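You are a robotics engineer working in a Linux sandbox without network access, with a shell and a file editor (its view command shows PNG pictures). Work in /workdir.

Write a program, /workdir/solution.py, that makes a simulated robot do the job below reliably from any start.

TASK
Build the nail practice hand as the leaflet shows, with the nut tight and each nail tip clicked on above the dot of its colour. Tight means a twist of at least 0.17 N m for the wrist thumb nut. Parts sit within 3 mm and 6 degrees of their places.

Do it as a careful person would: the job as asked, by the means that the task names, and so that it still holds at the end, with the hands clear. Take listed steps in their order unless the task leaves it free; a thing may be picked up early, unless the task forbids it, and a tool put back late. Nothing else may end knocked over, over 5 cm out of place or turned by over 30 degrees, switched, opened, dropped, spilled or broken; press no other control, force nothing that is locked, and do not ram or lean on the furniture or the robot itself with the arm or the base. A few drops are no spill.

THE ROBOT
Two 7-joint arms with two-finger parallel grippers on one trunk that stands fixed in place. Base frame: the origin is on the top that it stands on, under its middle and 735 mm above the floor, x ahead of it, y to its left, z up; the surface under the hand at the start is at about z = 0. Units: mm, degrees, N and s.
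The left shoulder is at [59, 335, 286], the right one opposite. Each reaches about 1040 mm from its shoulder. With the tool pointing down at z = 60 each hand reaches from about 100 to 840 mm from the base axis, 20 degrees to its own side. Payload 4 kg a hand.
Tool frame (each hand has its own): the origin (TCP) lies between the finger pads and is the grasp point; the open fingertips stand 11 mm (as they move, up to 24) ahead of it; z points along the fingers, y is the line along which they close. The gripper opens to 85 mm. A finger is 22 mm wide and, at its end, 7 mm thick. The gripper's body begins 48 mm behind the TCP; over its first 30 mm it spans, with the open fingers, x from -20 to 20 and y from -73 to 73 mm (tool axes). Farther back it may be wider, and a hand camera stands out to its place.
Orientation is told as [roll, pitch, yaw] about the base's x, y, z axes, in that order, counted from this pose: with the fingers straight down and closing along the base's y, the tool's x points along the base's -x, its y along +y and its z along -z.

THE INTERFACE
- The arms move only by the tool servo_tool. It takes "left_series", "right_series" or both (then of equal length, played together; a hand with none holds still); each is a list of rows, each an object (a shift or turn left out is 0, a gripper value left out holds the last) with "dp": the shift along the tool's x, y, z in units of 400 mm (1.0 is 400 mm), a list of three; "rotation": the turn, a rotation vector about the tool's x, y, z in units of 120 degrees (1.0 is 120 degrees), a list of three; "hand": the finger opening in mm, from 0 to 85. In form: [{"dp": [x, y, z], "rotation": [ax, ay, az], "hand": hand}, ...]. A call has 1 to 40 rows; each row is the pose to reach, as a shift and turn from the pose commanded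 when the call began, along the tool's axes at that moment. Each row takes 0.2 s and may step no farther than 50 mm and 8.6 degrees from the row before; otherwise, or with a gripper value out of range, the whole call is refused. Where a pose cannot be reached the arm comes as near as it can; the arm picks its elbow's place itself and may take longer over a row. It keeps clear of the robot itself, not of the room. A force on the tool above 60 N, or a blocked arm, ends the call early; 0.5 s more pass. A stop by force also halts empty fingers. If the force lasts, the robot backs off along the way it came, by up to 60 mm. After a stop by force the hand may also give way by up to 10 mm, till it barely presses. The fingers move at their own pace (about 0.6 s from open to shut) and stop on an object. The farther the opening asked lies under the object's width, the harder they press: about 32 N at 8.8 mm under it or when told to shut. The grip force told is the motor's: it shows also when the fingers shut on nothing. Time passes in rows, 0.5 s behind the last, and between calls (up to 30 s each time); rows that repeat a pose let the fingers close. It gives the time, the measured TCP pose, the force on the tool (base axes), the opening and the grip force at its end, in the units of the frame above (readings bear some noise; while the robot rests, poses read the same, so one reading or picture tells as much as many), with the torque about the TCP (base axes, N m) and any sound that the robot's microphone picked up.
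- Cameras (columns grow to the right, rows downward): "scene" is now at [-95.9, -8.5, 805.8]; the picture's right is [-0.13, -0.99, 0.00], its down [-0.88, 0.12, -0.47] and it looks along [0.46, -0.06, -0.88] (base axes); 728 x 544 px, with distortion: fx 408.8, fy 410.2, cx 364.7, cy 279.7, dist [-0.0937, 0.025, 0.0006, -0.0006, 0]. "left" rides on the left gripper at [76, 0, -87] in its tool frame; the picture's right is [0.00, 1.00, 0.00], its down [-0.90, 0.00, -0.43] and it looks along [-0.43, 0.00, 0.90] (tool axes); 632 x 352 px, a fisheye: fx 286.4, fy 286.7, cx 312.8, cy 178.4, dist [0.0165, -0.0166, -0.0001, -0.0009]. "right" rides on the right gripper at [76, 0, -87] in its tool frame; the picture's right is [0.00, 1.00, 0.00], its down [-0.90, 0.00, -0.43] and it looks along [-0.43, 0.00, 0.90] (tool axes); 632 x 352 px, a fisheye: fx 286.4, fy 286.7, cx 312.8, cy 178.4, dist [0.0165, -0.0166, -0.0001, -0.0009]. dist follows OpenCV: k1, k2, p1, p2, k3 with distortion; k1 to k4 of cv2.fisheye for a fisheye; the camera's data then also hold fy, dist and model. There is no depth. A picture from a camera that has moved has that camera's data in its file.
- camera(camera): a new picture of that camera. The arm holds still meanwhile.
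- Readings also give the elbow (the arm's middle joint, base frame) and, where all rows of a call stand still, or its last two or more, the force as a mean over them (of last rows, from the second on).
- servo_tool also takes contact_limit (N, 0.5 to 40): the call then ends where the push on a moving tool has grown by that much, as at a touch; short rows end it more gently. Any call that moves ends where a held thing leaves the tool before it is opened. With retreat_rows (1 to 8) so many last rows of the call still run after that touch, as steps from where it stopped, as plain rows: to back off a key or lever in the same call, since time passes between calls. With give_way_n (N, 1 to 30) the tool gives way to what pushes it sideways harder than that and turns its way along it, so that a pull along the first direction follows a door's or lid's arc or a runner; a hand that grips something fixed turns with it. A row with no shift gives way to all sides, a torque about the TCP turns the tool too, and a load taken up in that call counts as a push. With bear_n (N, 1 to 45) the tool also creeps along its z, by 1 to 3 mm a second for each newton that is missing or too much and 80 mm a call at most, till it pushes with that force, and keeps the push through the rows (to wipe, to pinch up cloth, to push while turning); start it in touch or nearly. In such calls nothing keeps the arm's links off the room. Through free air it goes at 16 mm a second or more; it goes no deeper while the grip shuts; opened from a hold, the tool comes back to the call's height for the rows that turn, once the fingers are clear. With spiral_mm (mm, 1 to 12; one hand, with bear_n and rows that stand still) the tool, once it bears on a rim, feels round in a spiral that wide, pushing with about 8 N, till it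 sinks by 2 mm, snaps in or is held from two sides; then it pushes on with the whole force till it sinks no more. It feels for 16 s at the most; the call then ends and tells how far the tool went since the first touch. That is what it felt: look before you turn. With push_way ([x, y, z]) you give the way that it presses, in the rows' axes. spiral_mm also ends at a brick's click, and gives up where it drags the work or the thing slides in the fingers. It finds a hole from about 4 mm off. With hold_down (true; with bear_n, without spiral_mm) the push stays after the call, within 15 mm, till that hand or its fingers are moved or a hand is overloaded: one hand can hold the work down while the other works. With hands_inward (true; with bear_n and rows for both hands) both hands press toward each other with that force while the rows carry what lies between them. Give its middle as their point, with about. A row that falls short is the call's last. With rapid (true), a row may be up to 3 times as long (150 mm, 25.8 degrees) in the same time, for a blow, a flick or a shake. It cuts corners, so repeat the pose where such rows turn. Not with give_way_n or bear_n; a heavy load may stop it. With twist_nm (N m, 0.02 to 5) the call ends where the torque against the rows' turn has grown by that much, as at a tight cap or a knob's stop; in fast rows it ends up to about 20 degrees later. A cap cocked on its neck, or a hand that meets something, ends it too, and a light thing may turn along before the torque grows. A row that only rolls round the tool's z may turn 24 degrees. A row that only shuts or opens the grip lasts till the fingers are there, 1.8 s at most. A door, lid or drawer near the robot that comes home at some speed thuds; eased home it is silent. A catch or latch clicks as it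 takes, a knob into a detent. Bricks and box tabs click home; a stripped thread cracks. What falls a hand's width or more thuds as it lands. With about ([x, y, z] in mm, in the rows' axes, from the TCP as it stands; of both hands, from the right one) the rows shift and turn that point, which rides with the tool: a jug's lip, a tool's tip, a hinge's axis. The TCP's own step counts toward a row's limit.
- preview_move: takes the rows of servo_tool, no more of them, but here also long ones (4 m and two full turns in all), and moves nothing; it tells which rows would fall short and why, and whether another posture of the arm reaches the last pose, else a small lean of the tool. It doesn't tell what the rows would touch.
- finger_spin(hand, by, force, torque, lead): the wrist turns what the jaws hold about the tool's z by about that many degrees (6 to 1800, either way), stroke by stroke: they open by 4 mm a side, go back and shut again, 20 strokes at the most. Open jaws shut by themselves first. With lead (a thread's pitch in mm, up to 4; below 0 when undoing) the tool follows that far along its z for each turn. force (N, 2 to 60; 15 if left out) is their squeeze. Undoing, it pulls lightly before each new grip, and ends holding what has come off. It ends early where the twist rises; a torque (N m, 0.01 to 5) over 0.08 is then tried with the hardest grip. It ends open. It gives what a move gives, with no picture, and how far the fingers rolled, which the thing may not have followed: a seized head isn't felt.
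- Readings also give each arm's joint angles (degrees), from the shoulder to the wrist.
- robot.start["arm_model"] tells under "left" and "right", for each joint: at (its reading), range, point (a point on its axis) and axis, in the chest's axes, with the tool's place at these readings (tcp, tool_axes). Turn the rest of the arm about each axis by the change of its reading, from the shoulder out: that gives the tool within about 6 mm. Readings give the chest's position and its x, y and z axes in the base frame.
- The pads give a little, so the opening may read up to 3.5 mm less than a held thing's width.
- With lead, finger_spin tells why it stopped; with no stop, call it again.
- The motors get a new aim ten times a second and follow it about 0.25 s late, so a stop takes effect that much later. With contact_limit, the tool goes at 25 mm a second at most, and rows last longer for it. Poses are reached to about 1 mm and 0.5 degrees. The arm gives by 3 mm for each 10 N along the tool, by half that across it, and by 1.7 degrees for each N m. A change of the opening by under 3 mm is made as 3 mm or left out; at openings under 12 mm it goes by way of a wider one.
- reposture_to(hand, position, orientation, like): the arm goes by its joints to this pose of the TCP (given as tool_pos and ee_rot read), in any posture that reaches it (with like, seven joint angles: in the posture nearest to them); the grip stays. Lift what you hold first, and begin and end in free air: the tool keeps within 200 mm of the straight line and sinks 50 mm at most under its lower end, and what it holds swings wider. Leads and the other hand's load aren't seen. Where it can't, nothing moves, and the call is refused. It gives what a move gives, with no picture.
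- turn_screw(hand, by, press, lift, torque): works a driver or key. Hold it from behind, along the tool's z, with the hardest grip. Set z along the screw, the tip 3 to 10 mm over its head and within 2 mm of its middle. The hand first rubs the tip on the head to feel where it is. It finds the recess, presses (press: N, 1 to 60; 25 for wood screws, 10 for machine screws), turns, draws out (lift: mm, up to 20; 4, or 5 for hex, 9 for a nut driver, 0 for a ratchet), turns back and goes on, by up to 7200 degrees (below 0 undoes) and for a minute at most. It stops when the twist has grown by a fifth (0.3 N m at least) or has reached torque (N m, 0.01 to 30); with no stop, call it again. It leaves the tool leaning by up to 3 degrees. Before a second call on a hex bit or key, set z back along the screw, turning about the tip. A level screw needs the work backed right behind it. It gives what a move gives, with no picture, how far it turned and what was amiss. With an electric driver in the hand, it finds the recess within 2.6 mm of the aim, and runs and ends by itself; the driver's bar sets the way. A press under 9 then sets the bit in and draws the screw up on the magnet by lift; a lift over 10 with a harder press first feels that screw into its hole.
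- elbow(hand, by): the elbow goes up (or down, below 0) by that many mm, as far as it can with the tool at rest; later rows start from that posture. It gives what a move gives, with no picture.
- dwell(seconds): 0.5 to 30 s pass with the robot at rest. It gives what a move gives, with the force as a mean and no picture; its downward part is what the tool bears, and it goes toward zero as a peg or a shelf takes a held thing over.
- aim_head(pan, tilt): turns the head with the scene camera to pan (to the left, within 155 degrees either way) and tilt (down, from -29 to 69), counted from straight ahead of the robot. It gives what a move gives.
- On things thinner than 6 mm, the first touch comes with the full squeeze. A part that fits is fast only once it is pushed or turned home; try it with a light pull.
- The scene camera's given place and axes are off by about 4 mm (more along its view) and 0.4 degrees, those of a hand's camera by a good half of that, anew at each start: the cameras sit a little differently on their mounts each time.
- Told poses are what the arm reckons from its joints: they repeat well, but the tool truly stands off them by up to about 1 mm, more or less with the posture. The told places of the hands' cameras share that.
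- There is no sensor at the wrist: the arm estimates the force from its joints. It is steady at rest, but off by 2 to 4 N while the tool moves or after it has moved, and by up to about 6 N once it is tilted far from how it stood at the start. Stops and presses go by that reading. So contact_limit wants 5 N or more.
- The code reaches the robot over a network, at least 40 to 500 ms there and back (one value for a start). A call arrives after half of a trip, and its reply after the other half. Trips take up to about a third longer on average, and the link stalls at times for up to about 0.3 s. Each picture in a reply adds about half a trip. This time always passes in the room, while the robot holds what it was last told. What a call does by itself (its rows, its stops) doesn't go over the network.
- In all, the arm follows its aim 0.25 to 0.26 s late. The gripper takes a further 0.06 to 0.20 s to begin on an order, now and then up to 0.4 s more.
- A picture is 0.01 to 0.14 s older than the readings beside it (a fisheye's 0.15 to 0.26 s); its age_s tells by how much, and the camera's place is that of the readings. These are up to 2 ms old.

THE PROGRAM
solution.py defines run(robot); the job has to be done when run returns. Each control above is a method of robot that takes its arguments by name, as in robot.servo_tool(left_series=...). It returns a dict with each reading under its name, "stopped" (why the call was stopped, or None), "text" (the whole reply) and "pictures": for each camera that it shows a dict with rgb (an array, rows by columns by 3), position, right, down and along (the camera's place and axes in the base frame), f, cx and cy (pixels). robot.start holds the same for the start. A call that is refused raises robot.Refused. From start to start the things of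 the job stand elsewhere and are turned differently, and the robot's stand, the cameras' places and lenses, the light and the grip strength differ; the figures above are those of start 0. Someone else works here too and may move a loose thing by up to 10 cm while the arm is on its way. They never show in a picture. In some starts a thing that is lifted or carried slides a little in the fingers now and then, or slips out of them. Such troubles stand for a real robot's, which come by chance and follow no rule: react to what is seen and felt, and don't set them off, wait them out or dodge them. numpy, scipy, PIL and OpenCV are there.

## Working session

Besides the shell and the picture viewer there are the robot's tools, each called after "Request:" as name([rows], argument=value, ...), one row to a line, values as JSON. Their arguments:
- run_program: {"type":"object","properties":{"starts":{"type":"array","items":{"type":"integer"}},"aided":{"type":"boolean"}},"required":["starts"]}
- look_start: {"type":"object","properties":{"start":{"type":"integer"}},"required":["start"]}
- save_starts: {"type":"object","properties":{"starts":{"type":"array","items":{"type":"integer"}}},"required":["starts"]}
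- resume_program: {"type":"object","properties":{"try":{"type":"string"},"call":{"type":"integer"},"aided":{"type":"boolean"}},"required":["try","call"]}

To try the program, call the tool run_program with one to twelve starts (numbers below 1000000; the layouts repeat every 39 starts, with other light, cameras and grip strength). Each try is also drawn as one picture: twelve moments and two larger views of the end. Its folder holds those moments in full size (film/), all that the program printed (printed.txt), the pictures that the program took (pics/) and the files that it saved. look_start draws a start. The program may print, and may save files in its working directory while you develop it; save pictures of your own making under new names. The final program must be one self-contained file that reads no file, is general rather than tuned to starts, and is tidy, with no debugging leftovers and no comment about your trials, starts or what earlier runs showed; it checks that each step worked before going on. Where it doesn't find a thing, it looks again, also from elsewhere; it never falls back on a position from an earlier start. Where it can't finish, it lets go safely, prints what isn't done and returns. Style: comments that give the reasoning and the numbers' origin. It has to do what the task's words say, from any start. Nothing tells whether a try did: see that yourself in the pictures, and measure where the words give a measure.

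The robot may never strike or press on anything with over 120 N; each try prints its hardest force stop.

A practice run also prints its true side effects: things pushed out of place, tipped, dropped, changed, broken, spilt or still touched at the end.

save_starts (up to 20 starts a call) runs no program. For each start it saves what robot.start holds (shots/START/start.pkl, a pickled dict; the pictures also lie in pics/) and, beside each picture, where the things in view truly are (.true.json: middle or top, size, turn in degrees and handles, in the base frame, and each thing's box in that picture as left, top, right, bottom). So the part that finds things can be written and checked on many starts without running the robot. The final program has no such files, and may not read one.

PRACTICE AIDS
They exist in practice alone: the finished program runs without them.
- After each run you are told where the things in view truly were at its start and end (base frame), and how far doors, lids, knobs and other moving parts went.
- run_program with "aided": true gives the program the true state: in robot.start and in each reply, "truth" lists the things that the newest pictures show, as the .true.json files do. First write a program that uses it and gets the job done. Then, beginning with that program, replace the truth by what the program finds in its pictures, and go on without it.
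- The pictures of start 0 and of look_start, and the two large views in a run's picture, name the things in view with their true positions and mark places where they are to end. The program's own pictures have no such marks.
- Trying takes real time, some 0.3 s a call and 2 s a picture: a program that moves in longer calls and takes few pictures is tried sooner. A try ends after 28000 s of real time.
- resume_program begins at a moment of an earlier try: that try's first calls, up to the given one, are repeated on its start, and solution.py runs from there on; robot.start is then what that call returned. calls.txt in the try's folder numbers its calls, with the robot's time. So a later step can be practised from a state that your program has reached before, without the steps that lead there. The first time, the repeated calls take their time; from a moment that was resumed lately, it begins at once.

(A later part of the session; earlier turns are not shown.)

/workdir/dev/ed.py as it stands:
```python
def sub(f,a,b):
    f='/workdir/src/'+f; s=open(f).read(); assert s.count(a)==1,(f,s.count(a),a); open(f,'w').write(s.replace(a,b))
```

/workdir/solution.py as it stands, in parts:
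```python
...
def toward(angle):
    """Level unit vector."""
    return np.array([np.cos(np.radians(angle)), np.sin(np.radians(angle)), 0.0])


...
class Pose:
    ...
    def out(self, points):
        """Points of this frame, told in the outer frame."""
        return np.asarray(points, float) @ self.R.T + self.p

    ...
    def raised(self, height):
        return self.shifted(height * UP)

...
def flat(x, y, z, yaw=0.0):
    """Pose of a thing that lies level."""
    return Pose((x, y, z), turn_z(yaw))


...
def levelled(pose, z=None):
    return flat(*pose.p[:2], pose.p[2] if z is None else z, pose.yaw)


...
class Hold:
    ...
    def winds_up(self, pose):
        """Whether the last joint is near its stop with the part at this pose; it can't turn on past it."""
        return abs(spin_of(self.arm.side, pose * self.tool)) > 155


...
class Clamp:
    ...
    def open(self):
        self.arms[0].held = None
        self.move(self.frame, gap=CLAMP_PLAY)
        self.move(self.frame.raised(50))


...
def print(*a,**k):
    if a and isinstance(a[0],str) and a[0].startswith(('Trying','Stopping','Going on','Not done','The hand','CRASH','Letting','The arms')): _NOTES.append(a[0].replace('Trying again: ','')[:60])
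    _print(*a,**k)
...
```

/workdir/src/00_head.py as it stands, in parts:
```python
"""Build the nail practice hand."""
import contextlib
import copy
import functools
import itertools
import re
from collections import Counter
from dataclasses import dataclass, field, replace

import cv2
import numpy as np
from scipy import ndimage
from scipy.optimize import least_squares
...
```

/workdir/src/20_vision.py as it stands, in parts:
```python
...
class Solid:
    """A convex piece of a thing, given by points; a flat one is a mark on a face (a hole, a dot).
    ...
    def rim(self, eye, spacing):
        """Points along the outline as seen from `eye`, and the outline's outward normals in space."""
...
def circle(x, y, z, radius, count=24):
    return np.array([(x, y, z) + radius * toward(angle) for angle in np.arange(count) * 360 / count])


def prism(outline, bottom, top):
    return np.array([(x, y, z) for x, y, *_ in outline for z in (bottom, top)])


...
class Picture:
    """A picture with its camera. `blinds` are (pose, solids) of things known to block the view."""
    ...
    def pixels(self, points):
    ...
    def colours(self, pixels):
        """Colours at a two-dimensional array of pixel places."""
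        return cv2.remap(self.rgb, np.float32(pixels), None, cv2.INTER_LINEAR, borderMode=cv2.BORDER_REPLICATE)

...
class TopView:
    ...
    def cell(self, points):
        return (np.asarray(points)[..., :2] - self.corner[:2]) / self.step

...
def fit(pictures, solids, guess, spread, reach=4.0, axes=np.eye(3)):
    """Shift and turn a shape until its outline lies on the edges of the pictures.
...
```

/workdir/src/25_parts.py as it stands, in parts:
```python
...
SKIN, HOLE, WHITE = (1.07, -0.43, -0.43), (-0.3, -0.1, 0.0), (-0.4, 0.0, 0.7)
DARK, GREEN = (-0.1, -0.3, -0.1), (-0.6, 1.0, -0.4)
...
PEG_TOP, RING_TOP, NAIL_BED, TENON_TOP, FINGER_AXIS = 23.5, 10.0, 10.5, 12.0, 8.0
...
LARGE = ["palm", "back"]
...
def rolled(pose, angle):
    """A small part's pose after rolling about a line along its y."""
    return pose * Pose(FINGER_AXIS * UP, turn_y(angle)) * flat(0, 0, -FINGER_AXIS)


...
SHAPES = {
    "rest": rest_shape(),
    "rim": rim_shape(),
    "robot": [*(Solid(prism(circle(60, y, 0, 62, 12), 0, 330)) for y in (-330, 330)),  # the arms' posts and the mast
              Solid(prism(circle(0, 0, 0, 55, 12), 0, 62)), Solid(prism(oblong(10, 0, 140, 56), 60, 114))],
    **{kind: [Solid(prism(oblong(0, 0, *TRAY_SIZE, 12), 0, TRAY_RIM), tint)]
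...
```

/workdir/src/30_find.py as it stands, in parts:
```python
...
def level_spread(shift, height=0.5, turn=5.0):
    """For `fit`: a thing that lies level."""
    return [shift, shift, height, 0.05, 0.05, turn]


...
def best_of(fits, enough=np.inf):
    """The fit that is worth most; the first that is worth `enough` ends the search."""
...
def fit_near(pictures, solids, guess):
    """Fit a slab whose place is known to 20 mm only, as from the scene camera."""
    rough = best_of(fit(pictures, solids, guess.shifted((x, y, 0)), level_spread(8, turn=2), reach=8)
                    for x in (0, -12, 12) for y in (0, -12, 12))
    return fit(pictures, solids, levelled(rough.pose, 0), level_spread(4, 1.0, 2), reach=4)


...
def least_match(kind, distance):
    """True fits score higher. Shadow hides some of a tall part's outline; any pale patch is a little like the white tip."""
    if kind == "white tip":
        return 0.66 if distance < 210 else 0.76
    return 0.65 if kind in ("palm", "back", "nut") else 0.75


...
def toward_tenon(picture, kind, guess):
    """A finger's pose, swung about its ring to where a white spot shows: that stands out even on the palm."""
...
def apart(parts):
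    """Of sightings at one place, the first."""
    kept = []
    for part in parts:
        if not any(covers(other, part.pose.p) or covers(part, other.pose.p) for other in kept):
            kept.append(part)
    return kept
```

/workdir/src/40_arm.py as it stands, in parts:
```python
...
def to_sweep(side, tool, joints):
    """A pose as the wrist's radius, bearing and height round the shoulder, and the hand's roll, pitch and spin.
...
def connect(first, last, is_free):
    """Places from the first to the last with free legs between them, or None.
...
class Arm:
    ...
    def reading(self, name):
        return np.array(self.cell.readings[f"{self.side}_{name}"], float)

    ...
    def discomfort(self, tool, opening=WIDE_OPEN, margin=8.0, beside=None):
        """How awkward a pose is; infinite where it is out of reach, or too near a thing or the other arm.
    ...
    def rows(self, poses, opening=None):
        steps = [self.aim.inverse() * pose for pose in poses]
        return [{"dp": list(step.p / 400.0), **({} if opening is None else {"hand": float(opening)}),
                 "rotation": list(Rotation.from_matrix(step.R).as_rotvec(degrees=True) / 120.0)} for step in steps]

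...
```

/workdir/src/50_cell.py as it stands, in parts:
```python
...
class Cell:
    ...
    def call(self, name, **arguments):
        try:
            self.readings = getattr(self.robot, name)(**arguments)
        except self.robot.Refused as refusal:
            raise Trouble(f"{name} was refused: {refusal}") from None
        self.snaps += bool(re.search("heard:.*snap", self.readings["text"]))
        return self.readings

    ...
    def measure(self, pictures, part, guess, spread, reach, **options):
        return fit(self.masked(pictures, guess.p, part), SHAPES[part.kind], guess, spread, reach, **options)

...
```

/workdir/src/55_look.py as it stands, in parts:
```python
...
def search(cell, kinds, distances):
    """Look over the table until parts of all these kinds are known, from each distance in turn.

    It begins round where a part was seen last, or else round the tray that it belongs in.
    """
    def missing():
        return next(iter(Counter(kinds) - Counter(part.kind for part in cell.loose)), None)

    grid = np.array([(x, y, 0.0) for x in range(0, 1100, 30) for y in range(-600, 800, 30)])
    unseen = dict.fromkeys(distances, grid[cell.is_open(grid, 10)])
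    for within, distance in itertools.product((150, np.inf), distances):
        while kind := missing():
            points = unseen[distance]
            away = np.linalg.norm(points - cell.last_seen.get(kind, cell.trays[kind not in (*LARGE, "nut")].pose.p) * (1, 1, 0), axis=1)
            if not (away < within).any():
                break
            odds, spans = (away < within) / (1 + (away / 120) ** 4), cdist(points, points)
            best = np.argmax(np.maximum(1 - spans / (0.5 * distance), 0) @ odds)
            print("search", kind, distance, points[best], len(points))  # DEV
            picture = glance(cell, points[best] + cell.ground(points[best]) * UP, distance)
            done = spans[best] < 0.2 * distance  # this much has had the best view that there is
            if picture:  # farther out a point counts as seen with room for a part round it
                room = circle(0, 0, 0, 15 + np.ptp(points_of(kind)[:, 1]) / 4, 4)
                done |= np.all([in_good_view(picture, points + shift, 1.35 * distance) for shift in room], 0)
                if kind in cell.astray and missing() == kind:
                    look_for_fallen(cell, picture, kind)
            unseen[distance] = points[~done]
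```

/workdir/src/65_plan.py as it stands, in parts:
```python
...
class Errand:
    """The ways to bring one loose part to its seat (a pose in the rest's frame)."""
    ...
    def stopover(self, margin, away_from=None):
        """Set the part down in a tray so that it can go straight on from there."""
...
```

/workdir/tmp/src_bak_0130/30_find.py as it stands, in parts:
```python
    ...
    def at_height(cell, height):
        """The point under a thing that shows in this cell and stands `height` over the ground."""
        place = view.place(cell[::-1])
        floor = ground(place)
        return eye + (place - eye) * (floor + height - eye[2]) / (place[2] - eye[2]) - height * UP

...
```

```bash
cd /workdir; grep -v "^  \(stock\|rest\|tray\|in hand\|base\|stud\|at grip\|pressed\|slid\|ring\)\|^survey\|^elbow\|^  ->\|^==" runs/059_start89/printed.txt | cut -c1-170 | head -60
```

```text
built ['palm', 'little finger', 'finger', 'thumb', 'finger', 'long finger', 'back']
mount left 4 [ 0.3  3.4  0.5 -0.2 -0.1 -0.2 -1.8 -4.2  0.1]
mount right 4 [-0.2  2.6 -6.  -0.1  0.1  0.   1.6 -0.2 -0. ]
search nut 250 [420. 480.   0.] 730
  fallen? nut [267.2 303.1   5.3] yaw -30.4 tilt 97.8 0.57
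  examined nut [264.8 299.8   1. ] yaw -28.6 tilt 96.9 0.26 1.00 -0.14 level 0.09 -0.55 T[340, 407] z0 yaw -164 tilt 90
  fallen? nut [297.8 296.8  13.8] yaw 56.1 tilt 131.3 0.57
  examined nut [295.3 297.   -8.7] yaw 64.2 tilt 51.4 0.19 1.00 -0.20 level 0.14 -0.48 T[340, 407] z0 yaw -164 tilt 90
search nut 250 [300. 270.   0.] 640
search nut 250 [390. 330.   0.] 566
  fallen? nut [340.5 401.3  13.1] yaw 105.3 tilt 88.5 0.98
  examined nut [341.7 399.7  16.7] yaw 105.9 tilt 89.6 0.72 1.00 0.26 level 0.21 -0.38 T[340, 407] z0 yaw -164 tilt 90
  examined nut [341.9 399.7  15.8] yaw 106.5 tilt 88.7 0.87 1.00 0.52 level 0.21 -0.38 T[340, 407] z0 yaw -164 tilt 90
-- slide nut [('left', [106.0, -0.0])] [347.  382.4   8. ] yaw 106.4 tilt 0.0 107
  askew nut [ 0.3  0.9  2.7 -0.8 -0.2 -0.1] 0.96 0.55 T[340, 407] z0 yaw -164 tilt 90
  now [347.  382.4  10.5] yaw 106.4 tilt 0.0 T[347, 386] z4 yaw -105 tilt 180
  examined nut [346.7 386.2   4.6] yaw -6.6 tilt 1.2 0.81 1.00 0.45 level 0.80 0.45 T[347, 386] z4 yaw -105 tilt 180
-- carry nut [('left', [84.0, -20.0])] [337.6 415.2   4. ] yaw -20.2 tilt 0.0 128
  located nut [347.2 386.4   4.2] yaw -10.2 tilt 0.0 0.76 1.00 0.46 T[347, 386] z4 yaw -105 tilt 180
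  gripped 24.8 31.3 [ 0.9 -0.3  0.   0.   0.  -0.8] 0.86
  examined nut [336.2 415.7   4. ] yaw -23.5 tilt 1.6 0.93 1.00 0.56 level 0.92 0.56 T[337, 416] z4 yaw -118 tilt 180
-- mount nut [('left', [65.0, 0.0])] None 152
  located nut [336.9 415.6   4.6] yaw -27.4 tilt 0.0 0.92 1.00 0.37 T[337, 416] z4 yaw -118 tilt 180
  gripped 24.8 30.9 [ 0.7 -0.1 -0.  -0.   0.  -0.3] 0.72
  down -2.7 [-0.7 -0.3  4.8 -0.2 -0.2 -0.2] [1.  0.3 0.6] [ 0.1 -0.2  0.2]
  sits nut [ 0.9  0.2 -0.6  0.   0.   0.1] 0.82 1.00 T[394, 240] z50 yaw -180 tilt 180 wanted [392.4 239.9  50. ] yaw -92.4 tilt 0.0 False
  sits nut [ 1.2 -0.   0.6  0.   0.   1.2] 0.83 1.00 T[394, 240] z50 yaw -180 tilt 180 wanted [392.3 239.8  49.7] yaw -92.2 tilt 0.0 False
  [182] finger_spin fingers rolled: 960.0 / strokes: 6
  spin [394.2 240.6  76.6] [-1.6 -0.6 -0.2] [393.5 239.7  76.9]
  [183] finger_spin fingers rolled: 900.0 / strokes: 6
  spin [394.4 239.9  77.8] [-0.2 -0.9  0.7] [393.5 239.7  76.9]
  sits nut [ 1.3 -0.2 -0.1 -0.   0.  -0.1] 0.81 1.00 T[395, 240] z50 yaw 116 tilt 180 wanted [393.9 240.2  49.7] yaw -92.1 tilt 0.0 False
Planning anew: the nut spins freely, so it is upside down.
  examined nut [395.1 239.8  48.7] yaw -102.0 tilt 1.7 0.84 1.00 0.41 level 0.82 0.39 T[395, 240] z50 yaw 116 tilt 180
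-- carry nut [('left', [-13.0, 0.0])] [317.7  -1.4   4. ] yaw -119.6 tilt 0.0 195
  located nut [394.5 239.5  50.1] yaw -107.7 tilt 0.0 0.84 1.00 0.46 T[395, 240] z50 yaw 116 tilt 180
  examined nut [317.3  -1.1   3.5] yaw -109.9 tilt 0.6 0.92 1.00 0.56 level 0.92 0.55 T[318, -2] z4 yaw 97 tilt 180
-- carry nut [('left', [-18.0, 0.0])] [317.7  -1.4   4. ] yaw -119.6 tilt 0.0 218
  located nut [317.5  -1.7   4.4] yaw -103.6 tilt 0.0 0.81 1.00 0.40 T[318, -2] z4 yaw 97 tilt 180
  [231] servo_tool stopped in row 5 (left hand): the force on the tool changed by as much as was asked; the commanded pose now lies on the row's line, as far along as the
  examined nut [317.5  -1.1   4. ] yaw -118.1 tilt 0.8 0.92 1.00 0.57 level 0.92 0.56 T[318, -1] z4 yaw 86 tilt 180
-- turn nut [('right', [151.0, 65.0])] None 240
  located nut [317.5  -0.5   3.9] yaw -123.7 tilt 0.0 0.88 1.00 0.36 T[318, -1] z4 yaw 86 tilt 180
  examined nut [337.3 -16.8  16.8] yaw -58.3 tilt 90.1 0.86 1.00 0.49 level 0.19 -0.41 T[341, -24] z0 yaw 31 tilt 90
-- slide nut [('left', [-58.0, 0.0])] [327.8  -1.5   8.8] yaw -58.3 tilt 0.0 269
  askew nut [-0.2 -0.7  0.3 -0.1 -0.1 -0.3] 0.79 0.54 T[341, -24] z0 yaw 31 tilt 90
  now [327.8  -1.5   9.1] yaw -58.3 tilt 0.0 T[332, -11] z4 yaw 9 tilt 0
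  examined nut [332.  -10.2   4.1] yaw 1.5 tilt 1.1 0.89 1.00 0.55 level 0.89 0.55 T[332, -11] z4 yaw 9 tilt 0
-- mount nut [('right', [91.0, 0.0])] None 293
  located nut [332.2 -10.1   3.9] yaw 0.2 tilt 0.0 0.78 1.00 0.40 T[332, -11] z4 yaw 9 tilt 0
  gripped 24.8 30.7 [ 0.6  0.3 -0.   0.   0.  -0.3] 0.72
  [316] servo_tool stopped in row 4 (right hand): the force on the tool changed by as much as was asked; the commanded pose now lies on the row's line, as far along as th
  down 2.9 [-0.1  0.1 10.4 -0.  -0.3 -0.2] [ 0.4  0.5 -1.4] [-0.4 -0.2  0. ]
  [325] servo_tool stopped in row 4 (right hand): the force on the tool changed by as much as was asked; the commanded pose now lies on the row's line, as far along as th
  down 3.2 [-0.2  0.1 10.7  0.2 -0.2  0.2] [-0.4 -0.8  1.4] [-0.5 -0.1  0. ]
  [334] servo_tool stopped in row 4 (right hand): the force on the tool changed by as much as was asked; the commanded pose now lies on the row's line, as far along as th
  down 2.7 [-0.8 -0.4 10.2  0.1 -0.1  0. ] [-0.2  0.1  0.7] [-0.4  0.1  0. ]
  down -1.1 [ 0.2  0.4  6.4 -0.2 -0.1 -0.2] [-1.4 -1.7  4. ] [-0.4 -0.2  0.1]
  sits nut [ 0.4  0.   5.7  0.   0.  -0.3] 0.94 1.00 T[394, 240] z56 yaw -83 tilt 0 wanted [392.7 240.2  49.5] yaw -91.9 tilt 0.0 False
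  sits nut [ 1.4 -0.5  6.6  0.   0.  -0.8] 0.85 1.00 T[394, 240] z56 yaw -83 tilt 0 wanted [392.7 239.9  49.8] yaw -92.2 tilt 0.0 False
```

```bash
cd /workdir; cat src/20_vision.py; cat build.sh; cat src/[0-8]*.py | grep -v "# DEV" | awk 'length>120' | wc -l;  cat src/[0-8]*.py | grep -v "# DEV" | awk '{print length}' | sort -n | tail -3
```

```text
# --------------------------------------------------------------------------
# Seeing: pictures, and fitting a known shape to the edges in them
# --------------------------------------------------------------------------
OWN = (0, 0, 0)  # as a tint: whatever tells the piece's own colour from its surroundings
ANY = (1, 1, 1)  # as a tint: any change from the surroundings, for a white thing on white with shaded sides


class Solid:
    """A convex piece of a thing, given by points; a flat one is a mark on a face (a hole, a dot).

    `tint` holds the weights of red, green and blue whose sum rises on stepping into its outline;
    pieces of one tint merge into one outline. Without a tint it only hides what lies behind it.
    """

    def __init__(self, points, tint=None, weight=1.0):
        self.points, self.tint, self.weight = np.array(points, float), tint, weight
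        self.planes = None
        if np.ptp(self.points[:, 2]) > 0:
            hull = ConvexHull(self.points)
            self.points, self.planes = self.points[hull.vertices], np.unique(hull.equations.round(6), axis=0)
        self.low, self.high = self.points.min(0), self.points.max(0)

    def distance(self, points):
        """Below zero inside; rather too small off the corners."""
        return (points @ self.planes[:, :3].T + self.planes[:, 3]).max(1)

    def rim(self, eye, spacing):
        """Points along the outline as seen from `eye`, and the outline's outward normals in space."""
        rays = self.points - eye
        axis = rays.mean(0) / np.linalg.norm(rays.mean(0))
        across = np.cross(axis, np.eye(3)[np.argmin(np.abs(axis))])
        seen = (rays @ np.stack([across, np.cross(axis, across)], 1)) / (rays @ axis)[:, None]
        corners = self.points[cv2.convexHull(np.float32(1000 * seen), returnPoints=False)[:, 0]]
        sides = np.roll(corners, -1, 0) - corners
        normals = np.cross(sides, corners - eye)
        lengths = np.linalg.norm(normals, axis=1)
        normals /= lengths[:, None] + 1e-9
        normals *= np.sign(np.sum(normals * (corners - self.points.mean(0))))
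        ends = np.cumsum(lengths) / np.linalg.norm(rays.mean(0))
        count = max(int(ends[-1] / spacing), 12)
        along = (np.arange(count) + 0.5) * ends[-1] / count
        k = np.searchsorted(ends, along)
        share = 1 - (ends[k] - along) / np.diff(ends, prepend=0)[k]
        return corners[k] + share[:, None] * sides[k], normals[k]

    def crossed(self, eye, points, behind=False, margin=0.0):
        """Whether it lies between the eye and each point; with `behind`, anywhere on that line of sight."""
        if self.planes is None:
            return np.zeros(len(points), bool)
        height = self.planes[:, :3] @ eye + self.planes[:, 3] - margin
        slope = (points - eye) @ self.planes[:, :3].T
        cuts = -height / np.where(np.abs(slope) < 1e-9, 1e-9, slope)
        enters = np.where(slope < 0, cuts, 0).max(1)
        leaves = np.where(slope >= 0, cuts, np.inf).min(1)
        return (enters < leaves) & (behind | (enters < 1 - (1.0 + 2 * margin) / np.linalg.norm(points - eye, axis=1)))


def circle(x, y, z, radius, count=24):
    return np.array([(x, y, z) + radius * toward(angle) for angle in np.arange(count) * 360 / count])


def prism(outline, bottom, top):
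    return np.array([(x, y, z) for x, y, *_ in outline for z in (bottom, top)])


def oblong(x, y, width, length, corner=0.0):
    """Outline of a rectangle with rounded corners."""
    arcs = np.array([toward(angle)[:2] for angle in range(9, 360, 18)])
    return (x, y) + corner * arcs + np.sign(arcs) * (width / 2 - corner, length / 2 - corner)


def jaw_solids(opening):
    """The jaws as the hand camera sees them, in the tool frame."""
    tip, inner = fingertip_reach(opening), opening / 2
    pad = [(x, inner + y, tip - z) for x in (-11, 11) for y, z in ((0, 0), (7.5, 0), (0, 39), (13, 39))]
    link = [(x, y, z) for x in (-19, 19) for y, z in
            ((inner + 2, tip - 40), (inner + 30, tip - 48), (8, -85), (70, -85))]
    return [Solid(np.array(points) * (1, side, 1)) for points in (pad, link) for side in (1, -1)]


class Picture:
    """A picture with its camera. `blinds` are (pose, solids) of things known to block the view."""

    def __init__(self, data, mount=np.zeros(6), blinds=()):
        self.rgb, self.blinds = np.float32(data["rgb"]), list(blinds)
        self.focal, self.centre = np.array([data["f"], data["fy"]]), np.array([data["cx"], data["cy"]])
        self.bend, self.fisheye = np.array(data["dist"]), data["model"] == "fisheye"
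        axes = Rotation.from_matrix(np.array([data["right"], data["down"], data["along"]]).T)
        self.told = Pose(data["position"], axes.as_matrix())
        self.remount(mount)

    def remount(self, mount):
        self.camera = self.told * flat(0, 0, 0).nudged(mount)

    def behind(self, blinds):
        """The same picture with more things in the way."""
        twin = copy.copy(self)
        twin.blinds = self.blinds + list(blinds)
        return twin

    def without(self, solids):
        """The same picture, for looking at a thing that is among its blinds."""
        twin = copy.copy(self)
        twin.blinds = [blind for blind in self.blinds if blind[1] is not solids]
        return twin

    def showing(self, other):
        """Another picture of this camera as if taken from here, for looking at what rides with the camera."""
        twin = copy.copy(self)
        twin.rgb = other.rgb
        return twin

    def pixels(self, points):
        q = self.camera.into(points)
        off_axis = np.hypot(q[..., 0], q[..., 1]) + 1e-9
        angle = np.minimum(np.arctan2(off_axis, q[..., 2]), 1.3)
        if self.fisheye:
            radius = angle * np.polyval(np.r_[self.bend[::-1], 1], angle ** 2)
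        else:  # the tangential terms shift by under a pixel and are left out
            radius = np.tan(angle) * np.polyval(np.r_[self.bend[[4, 1, 0]], 1], np.minimum(np.tan(angle) ** 2, 2))
        return q[..., :2] * (radius / off_axis)[..., None] * self.focal + self.centre

    def colours(self, pixels):
        """Colours at a two-dimensional array of pixel places."""
        return cv2.remap(self.rgb, np.float32(pixels), None, cv2.INTER_LINEAR, borderMode=cv2.BORDER_REPLICATE)

    def frames(self, pixels, margin=3):
        inside = ((pixels > margin) & (pixels < np.array(self.rgb.shape[1::-1]) - 1 - margin)).all(-1)
        if self.fisheye:  # black beyond the lens's circle
            inside &= np.linalg.norm(pixels - self.centre, axis=-1) < 308 - margin
        return inside

    def shows(self, points, margin=1.5):
        clear = self.frames(self.pixels(points))
        for pose, solids in self.blinds:
            for solid in solids:
                clear &= ~solid.crossed(pose.into(self.camera.p), pose.into(points), margin=margin)
        return clear

    def scale_at(self, point):
        """Millimetres a pixel."""
        return np.linalg.norm(point - self.camera.p) / self.focal[0]


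class TopView:
    """A picture laid out on a level square: x along the columns, y along the rows."""

    def __init__(self, picture, centre, size, step):
        self.step, self.corner = step, np.array(centre, float) - (size / 2, size / 2, 0)
        count = int(size / step) + 1
        pixels = picture.pixels(self.place(np.stack(np.meshgrid(np.arange(count), np.arange(count)), -1)))
        self.rgb = picture.colours(pixels)
        coarse = np.arange(0, count + 5, 6)  # hidden parts are found on a coarser grid, to save time
        places = self.place(np.stack(np.meshgrid(coarse, coarse), -1))
        shown = picture.shows(places.reshape(-1, 3)).reshape(places.shape[:2])
        self.shown = np.kron(shown, np.ones((6, 6), bool))[3:count + 3, 3:count + 3] & picture.frames(pixels)

    def place(self, cells):
        cells = np.asarray(cells, float)
        return self.corner + self.step * np.concatenate([cells, 0 * cells[..., :1]], -1)

    def cell(self, points):
        return (np.asarray(points)[..., :2] - self.corner[:2]) / self.step

    def blurred(self, image, width):
        return cv2.GaussianBlur(np.float32(image), (0, 0), width / self.step)


@dataclass
class Edges:
    """Points of a shape's outline and the edges found next to them in one picture."""
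    picture: Picture
    points: np.ndarray  # in the shape's frame
    found: np.ndarray  # pixels
    normals: np.ndarray  # outward, in the picture
    weights: np.ndarray  # 0 where there is no edge
    pieces: np.ndarray  # which solid each point belongs to
    hidden: int  # how many more points are out of sight

    def misses(self, pose):
        return np.sum((self.picture.pixels(pose.out(self.points)) - self.found) * self.normals, 1)


def find_edges(picture, solids, pose, reach):
    """Look up to `reach` pixels to both sides of the outline for a step in each piece's tint."""
    eye, scale = pose.into(picture.camera.p), picture.scale_at(pose.p)
    points, outward, pieces = [np.zeros((0, 3))], [np.zeros((0, 3))], []
    for k, solid in enumerate(solids):
        edge_on = solid.high[2] - solid.low[2] < 1 and abs(eye[2] - solid.low[2]) < 0.3 * np.linalg.norm(eye)
        if solid.tint is not None and not edge_on:
            rim, normals = solid.rim(eye, max(3 * scale, np.ptp(solid.points) / 25))
            free = np.ones(len(rim), bool)
            for other in solids:
                if other is not solid:
                    merges = other.tint == solid.tint
                    free &= ~other.crossed(eye, rim + merges * scale * normals, behind=merges)
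            points.append(rim[free])
            outward.append(normals[free])
            pieces += [k] * free.sum()
    points, outward, pieces = np.vstack(points), np.vstack(outward), np.array(pieces, int)
    shown = picture.shows(pose.out(points), margin=1.0 + scale)
    points, outward, pieces = points[shown], outward[shown], pieces[shown]
    if len(points) < 6:
        return None
    pixels = picture.pixels(pose.out(points))
    normals = picture.pixels(pose.out(points + 0.1 * outward)) - pixels
    normals /= np.linalg.norm(normals, axis=1, keepdims=True)
    offsets = np.arange(-round(reach) - 2, round(reach) + 2.1, 0.5)
    lines = pixels[:, None] + offsets[:, None] * normals[:, None]
    sideways = normals[:, None, ::-1] * (1, -1)
    colours = sum(picture.colours(lines + k * sideways) for k in (-1, 0, 1)) / 3
    tints = np.array([solids[k].tint for k in pieces], float)
    for k in set(pieces):
        if solids[k].tint == OWN:
            its = pieces == k
            inner = picture.pixels(pose.out((points[its] + solids[k].points.mean(0)) / 2))
            contrast = np.median(picture.colours(inner[None])[0], 0) - colours[its, -3:].mean(1)
            contrast -= 0.94 * contrast.mean(1, keepdims=True)  # shade changes brightness more than hue
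            tints[its] = contrast / (np.linalg.norm(contrast, axis=1, keepdims=True) + 0.5)
    signal = np.einsum("nsc,nc->ns", colours, tints)
    if solids[0].tint == ANY:
        change = colours - colours[:, -3:].mean(1, keepdims=True)
        change -= 0.85 * change.mean(2, keepdims=True)
        signal = 200 * np.log1p(np.linalg.norm(change, axis=2) / 30)
    fall = -2 * ndimage.gaussian_filter1d(signal, 1.5, order=1, mode="nearest")
    peaks = (fall >= np.roll(fall, 1, 1)) & (fall > np.roll(fall, -1, 1)) & (np.abs(offsets) <= reach + 1)
    liking = np.where(peaks, fall, 0) * np.exp(-0.5 * (offsets / reach) ** 2)
    k, n = np.clip(liking.argmax(1), 1, len(offsets) - 2), np.arange(len(points))
    before, peak, after = fall[n, k - 1], fall[n, k], fall[n, k + 1]
    place = offsets[k] + 0.25 * (after - before) / np.maximum(2 * peak - before - after, 1e-3)
    # Tints are scaled so that grain makes steps of about 1 a pixel, and clear edges 5 or more.
    weights = np.clip((peak - 1.5) / 4, 0, 1) * peaks[n, k] * [solids[k].weight for k in pieces]
    return Edges(picture, points, pixels + place[:, None] * normals, normals, weights, pieces, int((~shown).sum()))


@dataclass
class Fit:
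    pose: Pose
    match: float = 0.0  # share of the visible outline that lies on an edge, 0 to 1
    seen: float = 0.0  # share of the outline that is visible
    scatter: float = 1.0  # of the edges about the outline, in pixels
    edges: list = field(default_factory=list)


def fit(pictures, solids, guess, spread, reach=4.0, axes=np.eye(3)):
    """Shift and turn a shape until its outline lies on the edges of the pictures.

    `spread` tells how far it may be from the guess (3 shifts and 3 turns, along `axes`);
    `reach` (mm) how far from the outline edges are looked for at first.
    """
    # Bright colours bleed outward by up to a pixel, so each tint's outline may also swell as a whole.
    tints = sorted({solid.tint for solid in solids if solid.tint is not None})
    spread = np.r_[np.maximum(spread, 1e-3), [0.25] * len(tints)]

    def moved(step):
        return guess.nudged(np.r_[axes @ step[:3], axes @ step[3:6]])

    step = np.zeros(len(spread))
    for share in (1.0, 1.0, 0.6, 0.3, 0.0, 0.0):
        reaches = [max(share * reach / picture.scale_at(guess.p), 2.0) for picture in pictures]
        sets = [find_edges(picture, solids, moved(step), r) for picture, r in zip(pictures, reaches)]
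        sets = [edges for edges in sets if edges]
        if not sets:
            return Fit(guess)
        weights = np.concatenate([edges.weights for edges in sets])
        pieces = [solids[k] for edges in sets for k in edges.pieces]
        swells = np.array([6 + tints.index(piece.tint) for piece in pieces])

        def misses(step):
            pose = moved(step)
            return np.concatenate([edges.misses(pose) for edges in sets]) + step[swells]

        miss = misses(step)
        slopes = np.stack([misses(step + 0.05 * e) - miss for e in np.eye(len(step))], 1) / 0.05
        for _ in range(3):  # Gauss-Newton; an edge far from the others' consensus counts less and less
            trust = weights / (1 + (miss / (0.5 * max(reaches))) ** 2) ** 2
            step = step - np.linalg.solve((slopes.T * trust) @ slopes + np.diag(spread ** -2.0),
                                          (slopes.T * trust) @ miss + step / spread ** 2)
            miss = misses(step)
    return Fit(moved(step), match=weights @ np.exp(-0.5 * miss ** 2) / sum(piece.weight for piece in pieces),
               seen=len(pieces) / (len(pieces) + sum(edges.hidden for edges in sets)),
               scatter=np.sqrt((weights @ np.minimum(miss ** 2, 0.5) + 0.5) / (weights.sum() + 1)), edges=sets)
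#!/bin/bash
# ./build.sh file...  -> solution.py
cd /workdir; cat "$@" > solution.py; python3 -m py_compile solution.py && wc -l solution.py
22
126
126
136
```

```bash
cd /workdir; grep -n "" src/[0-8]*.py | grep -v "# DEV" | awk -F: '{l=$0; sub(/^[^:]*:[^:]*:/,"",l); if (length(l)>120) print $0}' | sed 's#src/##'; cat dev/undef.py | head -30
```

```text
25_parts.py:115:    "stud": [Solid(np.vstack([circle(0, 0, 0, 3.5), circle(0, 0, 12.0, 2.6)]), HOLE)],  # where it stands out of the back
25_parts.py:116:    "nut": [Solid(prism(circle(0, 0, 0, 12.2), 0, 14.0), DARK), *(Solid(circle(0, 0, z, 3.15), HOLE, 2.0) for z in (14, 0))],
30_find.py:90:    return best_of(itertools.chain(rough, (fit_near([picture], solids, levelled(found.pose, 0)) for found in rough)), 0.72)
30_find.py:153:    """Whether a tip lies on its dome: then in some views a patch of the socket's size is darker than its rim all round."""
30_find.py:185:    return [(cell, yaws[scores[:, cell[0], cell[1]].argmax()]) for cell in cells[np.argsort(-score[tuple(cells.T)])[:16]]]
30_find.py:230:    inner, outer = (np.array([(side * across, y, 0) for side, y in sides] + [(0, way * along, 0) for way in (1, -1)] * 2)
30_find.py:233:        yield from (rolled(flat(*at_height(cell, FINGER_AXIS), yaw + turn), roll) for turn in (0, 180) for roll in (90, -90))
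30_find.py:271:    """True fits score higher. Shadow hides some of a tall part's outline; any pale patch is a little like the white tip."""
30_find.py:315:    white = picture.colours(picture.pixels(np.array([pose.out(tenon + [(0, 0, 0), (-5.5, 0, 0), (5.5, 0, 0), (0, 10, 0)])
30_find.py:341:            guesses += [other for guess in guesses for other in (rolled(guess, 180), toward_tenon(picture, kind, guess))]
40_arm.py:218:        stopped = self.cell.call("servo_tool", **{f"{self.side}_series": self.rows(poses, opening)}, **options)["stopped"]
40_arm.py:279:        places = connect(to_sweep(self.side, start, self.reading("joint angles")), to_sweep(self.side, goal, posture[1]), leg)
50_cell.py:121:        return Picture(data, arm.mount, blinds + ([(arm.pose * arm.held.pose, SHAPES[arm.held.kind])] if arm.held else []))
50_cell.py:126:        # The picture ends soon on the camera's side, and shows what lies straight below only at leans of 0 to 30 degrees.
50_cell.py:128:        over = middle + toward(heading) * (max(((points - middle) @ toward(heading)).max() - 18, 0) - height * np.tan(slant))
55_look.py:109:              or fit([picture], SHAPES[part.kind], part.pose, level_spread(2, 1, 3)).match > least_match(part.kind, 0) - 0.1]
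55_look.py:111:    cell.loose = apart([but] * (but is not None) + sorted(seen + unseen, key=lambda part: -part.score - 0.1 * (part in seen)))
55_look.py:190:            away = np.linalg.norm(points - cell.last_seen.get(kind, cell.trays[kind not in (*LARGE, "nut")].pose.p) * (1, 1, 0), axis=1)
65_plan.py:155:                     if np.isfinite(cost := hold.arm.discomfort(step * hold.tool, hold.width)) and not hold.winds_up(step)]
70_skills.py:99:        spread = [0.5, 2, 0.05, 0.05, 0.05, 0.3 if part.kind in TIPS else 4]  # of a tip, too little shows to tell its turn
75_mount.py:175:    found = best_of(cell.measure(pictures, seat, pose.raised(height), level_spread(2, 1.5, 3), reach=3) for height in heights)
80_job.py:50:        if np.linalg.norm(other.pose.p - place) < 280 and (move := Errand(cell, other, its_seat.pose).stopover(1.0, place)):
"""Crude check: names used but never defined, and top-level names never used."""
import ast,builtins,sys,collections
t=ast.parse(open(sys.argv[1] if len(sys.argv)>1 else '/workdir/solution.py').read())
D=set(dir(builtins));U=collections.Counter();A=collections.Counter();top=set();meth=set()
for n in ast.walk(t):
    if isinstance(n,ast.Name):
        if isinstance(n.ctx,ast.Load): U[n.id]+=1
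        else: D.add(n.id)
    elif isinstance(n,(ast.FunctionDef,ast.ClassDef)): D.add(n.name)
    elif isinstance(n,ast.arg): D.add(n.arg)
    elif isinstance(n,ast.alias): D.add((n.asname or n.name).split('.')[0]);top.add((n.asname or n.name).split('.')[0])
    elif isinstance(n,ast.ExceptHandler) and n.name: D.add(n.name)
    elif isinstance(n,ast.Attribute) and isinstance(n.ctx,ast.Load): A[n.attr]+=1
    if isinstance(n,ast.ClassDef): meth|={m.name for m in n.body if isinstance(m,ast.FunctionDef) and m.name[:2]!='__'}
for n in t.body:
    if isinstance(n,(ast.FunctionDef,ast.ClassDef)): top.add(n.name)
    if isinstance(n,ast.Assign): top|={m.id for g in n.targets for m in ast.walk(g) if isinstance(m,ast.Name)}
print('undefined',set(U)-D);print('unused',top-set(U),{m for m in meth if not A[m]})
```

```bash
cd /workdir/dev; cp -r ../src ../src_before_tidy; cat > _a.py <<'E'
from ed import sub
sub('00_head.py','''"""Build the nail practice hand."""
''','''"""Build the nail practice hand.

In the leaflet's order: the palm onto the rest's pins, five fingers onto its pegs, the back on top, the thumb nut
spun tight, and each nail tip clicked onto the finger whose dot has its colour.

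There is no depth, so every place comes from fitting a part's known outline to the edges in pictures. The head's
camera finds the rest, the trays and the leaflet; the hands' cameras, calibrated on the rest, find and measure the
parts. Each part is measured where it lies, in the jaws and on its seat. One that can't go straight to its seat is
first slid or set down elsewhere, and the back, which is wider than the jaws open, is carried between both hands.
After a slip, or when something has been moved, the program looks again and carries on from what it sees.
"""
''')
sub('25_parts.py','''    "stud": [Solid(np.vstack([circle(0, 0, 0, 3.5), circle(0, 0, 12.0, 2.6)]), HOLE)],  # where it stands out of the back
    "nut": [Solid(prism(circle(0, 0, 0, 12.2), 0, 14.0), DARK), *(Solid(circle(0, 0, z, 3.15), HOLE, 2.0) for z in (14, 0))],
''','''    "stud": [Solid(np.vstack([circle(0, 0, 0, 3.5), circle(0, 0, 12.0, 2.6)]), HOLE)],  # its part above the back
    "nut": [Solid(prism(circle(0, 0, 0, 12.2), 0, 14.0), DARK),
            *(Solid(circle(0, 0, z, 3.15), HOLE, 2.0) for z in (14.0, 0.0))],
''')
sub('30_find.py','''    return best_of(itertools.chain(rough, (fit_near([picture], solids, levelled(found.pose, 0)) for found in rough)), 0.72)
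''','''    wider = (fit_near([picture], solids, levelled(found.pose, 0)) for found in rough)
    return best_of(itertools.chain(rough, wider), enough=0.72)
''')
sub('30_find.py','''"""Whether a tip lies on its dome: then in some views a patch of the socket's size is darker than its rim all round."""''',
'''"""Whether a tip lies on its dome: in some views a patch of the socket's size is then darker than all its rim."""''')
sub('30_find.py','''    return [(cell, yaws[scores[:, cell[0], cell[1]].argmax()]) for cell in cells[np.argsort(-score[tuple(cells.T)])[:16]]]
''','''    best = cells[np.argsort(-score[tuple(cells.T)])[:16]]
    return [(cell, yaws[scores[:, cell[0], cell[1]].argmax()]) for cell in best]
''')
sub('30_find.py','''    inner, outer = (np.array([(side * across, y, 0) for side, y in sides] + [(0, way * along, 0) for way in (1, -1)] * 2)
''','''    inner, outer = (np.array([(side * across, y, 0) for side, y in sides] + [(0, along, 0), (0, -along, 0)] * 2)
''')
sub('30_find.py','''        yield from (rolled(flat(*at_height(cell, FINGER_AXIS), yaw + turn), roll) for turn in (0, 180) for roll in (90, -90))
''','''        for turn, roll in itertools.product((0, 180), (90, -90)):
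            yield rolled(flat(*at_height(cell, FINGER_AXIS), yaw + turn), roll)
''')
sub('30_find.py','''"""True fits score higher. Shadow hides some of a tall part's outline; any pale patch is a little like the white tip."""''',
'''"""What a true fit reaches. Shadow hides some of a tall part's outline; any pale patch is like the white tip."""''')
sub('30_find.py','''    white = picture.colours(picture.pixels(np.array([pose.out(tenon + [(0, 0, 0), (-5.5, 0, 0), (5.5, 0, 0), (0, 10, 0)])
                                                     for pose in poses]))) @ WHITE
''','''    spots = tenon + [(0, 0, 0), (-5.5, 0, 0), (5.5, 0, 0), (0, 10, 0)]  # the tenon, and skin on three sides of it
    white = picture.colours(picture.pixels(np.array([pose.out(spots) for pose in poses]))) @ WHITE
''')
sub('30_find.py','''            guesses += [other for guess in guesses for other in (rolled(guess, 180), toward_tenon(picture, kind, guess))]
''','''            guesses += [way for guess in guesses for way in (rolled(guess, 180), toward_tenon(picture, kind, guess))]
''')
sub('40_arm.py','''        stopped = self.cell.call("servo_tool", **{f"{self.side}_series": self.rows(poses, opening)}, **options)["stopped"]
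''','''        series = {f"{self.side}_series": self.rows(poses, opening)}
        stopped = self.cell.call("servo_tool", **series, **options)["stopped"]
''')
sub('40_arm.py','''        places = connect(to_sweep(self.side, start, self.reading("joint angles")), to_sweep(self.side, goal, posture[1]), leg)
''','''        places = connect(to_sweep(self.side, start, self.reading("joint angles")),
                         to_sweep(self.side, goal, posture[1]), leg)
''')
sub('50_cell.py','''        return Picture(data, arm.mount, blinds + ([(arm.pose * arm.held.pose, SHAPES[arm.held.kind])] if arm.held else []))
''','''        blinds += [(arm.pose * arm.held.pose, SHAPES[arm.held.kind])] if arm.held else []
        return Picture(data, arm.mount, blinds)
''')
sub('50_cell.py','''# The picture ends soon on the camera's side, and shows what lies straight below only at leans of 0 to 30 degrees.''',
'''# The picture ends soon on the camera's side, and looks straight down only at leans of 0 to 30 degrees.''')
sub('50_cell.py','''        over = middle + toward(heading) * (max(((points - middle) @ toward(heading)).max() - 18, 0) - height * np.tan(slant))
''','''        overhang = max(((points - middle) @ toward(heading)).max() - 18, 0)
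        over = middle + toward(heading) * (overhang - height * np.tan(slant))
''')
sub('55_look.py','''              or fit([picture], SHAPES[part.kind], part.pose, level_spread(2, 1, 3)).match > least_match(part.kind, 0) - 0.1]
''','''              or fit([picture], SHAPES[part.kind], part.pose, level_spread(2, 1, 3)).match
              > least_match(part.kind, 0) - 0.1]
''')
sub('55_look.py','''    cell.loose = apart([but] * (but is not None) + sorted(seen + unseen, key=lambda part: -part.score - 0.1 * (part in seen)))
''','''    ranked = sorted(seen + unseen, key=lambda part: -part.score - 0.1 * (part in seen))
    cell.loose = apart([but, *ranked] if but else ranked)
''')
sub('55_look.py','''            points = unseen[distance]
            away = np.linalg.norm(points - cell.last_seen.get(kind, cell.trays[kind not in (*LARGE, "nut")].pose.p) * (1, 1, 0), axis=1)
''','''            points, its_tray = unseen[distance], cell.trays[kind not in (*LARGE, "nut")]
            away = np.linalg.norm(points - cell.last_seen.get(kind, its_tray.pose.p) * (1, 1, 0), axis=1)
''')
sub('65_plan.py','''                     if np.isfinite(cost := hold.arm.discomfort(step * hold.tool, hold.width)) and not hold.winds_up(step)]
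''','''                     if np.isfinite(cost := hold.arm.discomfort(step * hold.tool, hold.width))
                     and not hold.winds_up(step)]
''')
sub('70_skills.py','''  # of a tip, too little shows to tell its turn''','''  # too little of a tip shows its turn''')
sub('75_mount.py','''    found = best_of(cell.measure(pictures, seat, pose.raised(height), level_spread(2, 1.5, 3), reach=3) for height in heights)
''','''    found = best_of(cell.measure(pictures, seat, pose.raised(height), level_spread(2, 1.5, 3), reach=3)
                    for height in heights)
''')
sub('80_job.py','''        if np.linalg.norm(other.pose.p - place) < 280 and (move := Errand(cell, other, its_seat.pose).stopover(1.0, place)):
''','''        is_near = np.linalg.norm(other.pose.p - place) < 280
        if is_near and (move := Errand(cell, other, its_seat.pose).stopover(1.0, place)):
''')
sub('20_vision.py','''    def cell(self, points):
        return (np.asarray(points)[..., :2] - self.corner[:2]) / self.step

''','')
E
grep -n "view\.cell\|\]\.cell(" ../src/*.py; python3 _a.py; cd ..; cat > mkfinal.sh <<'E'
#!/bin/bash
cd /workdir; cat src/[0-8]*.py | grep -v "# DEV$" > solution.py; python3 -m py_compile solution.py && wc -l solution.py
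E
chmod +x mkfinal.sh; ./mkfinal.sh; cd dev; python3 undef.py; cd ..; awk 'length>120{print FILENAME": "FNR}' solution.py; grep -n "DEV\|REC\b\|tru(\|show(\|truth\|_tb\|open(" solution.py | grep -v "is_open\|\.open()\|def open"; grep -n "print(" solution.py | cut -c1-130; cat -s solution.py | wc -l; grep -n -i "\btrial\|\bstarts\b\|\brun [0-9]\|earlier" solution.py | cut -c1-140
```

```text
2791 solution.py
undefined set()
unused {'run'} set()
611:def footprint(kind):
912:    return in_good_view(picture, pose.out(footprint(kind))).mean()
943:    core = picture.colours(picture.pixels(pose.out(footprint(kind) * (0.4, 0.7, 0) + FINGER_AXIS * UP))[None])
1631:        if in_good_view(picture, tray.pose.out(footprint(tray.kind))).mean() > max(tray.score, 0.3):
1642:              if part.askew or not in_good_view(picture, part.pose.out(footprint(part.kind)), 300).all()
1927:        self.cell, self.part, self.seat, self.outline = cell, part, cell.rest * seat, footprint(part.kind)
2056:    clear = [picture for picture in pictures if picture.shows(part.pose.out(footprint(part.kind))).all()]
2191:    landing = footprint(part.kind) + (0, 0.3 * length * way, TRAY_FLOOR)
2238:            path = [pose.shifted(np.clip(cell.gap(pose.out(footprint(part.kind)), but=part) - 2, 0, 7) * toward(45 * k))
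2626:            print(f"Looking again: {trouble}.")
2687:                print(f"Letting go here: {trouble}.")
2745:            print(f"Planning anew: {news}.")
2747:            print(f"Trying again: {trouble}.")
2772:        print(f"The arms stay where they are: {trouble}.")
2785:                print(f"Going on without it: {trouble}.")
2788:        print(f"Stopping: {trouble}.")
2791:    print(f"Not done: {', '.join(left)}." if left else "The hand is built, its nut tight and all tips clicked on.")
2624
1835:    starts = [(0, -3, 0) + (offset + way * (CLAMP_OPENING + JAW_THICK) / 2) * toward(direction + 90) for way in (-1, 1)]
1836:    ends = np.array([p - out * np.max((ahead[:, :2] @ p[:2] + ahead[:, 2]) / (ahead[:, :2] @ out[:2])) for p in starts])
```

```bash
cd /workdir; python3 - <<'E'
import ast,re
s=open('solution.py').read(); t=ast.parse(s)
print('triple blanks',len(re.findall(r'\n{4,}',s)), 'trailing', len(re.findall(r' +\n',s)))
for f in ast.walk(t):
    if isinstance(f,ast.FunctionDef):
        st={n.id for n in ast.walk(f) if isinstance(n,ast.Name) and isinstance(n.ctx,ast.Store)}|{a.arg for a in f.args.args}
        ld={n.id for n in ast.walk(f) if isinstance(n,ast.Name) and isinstance(n.ctx,ast.Load)}
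        u=st-ld-{'_','self'}
        if u: print(f.name,u)
E
cp solution.py final_v1.py
```

```text
triple blanks 0 trailing 0
```

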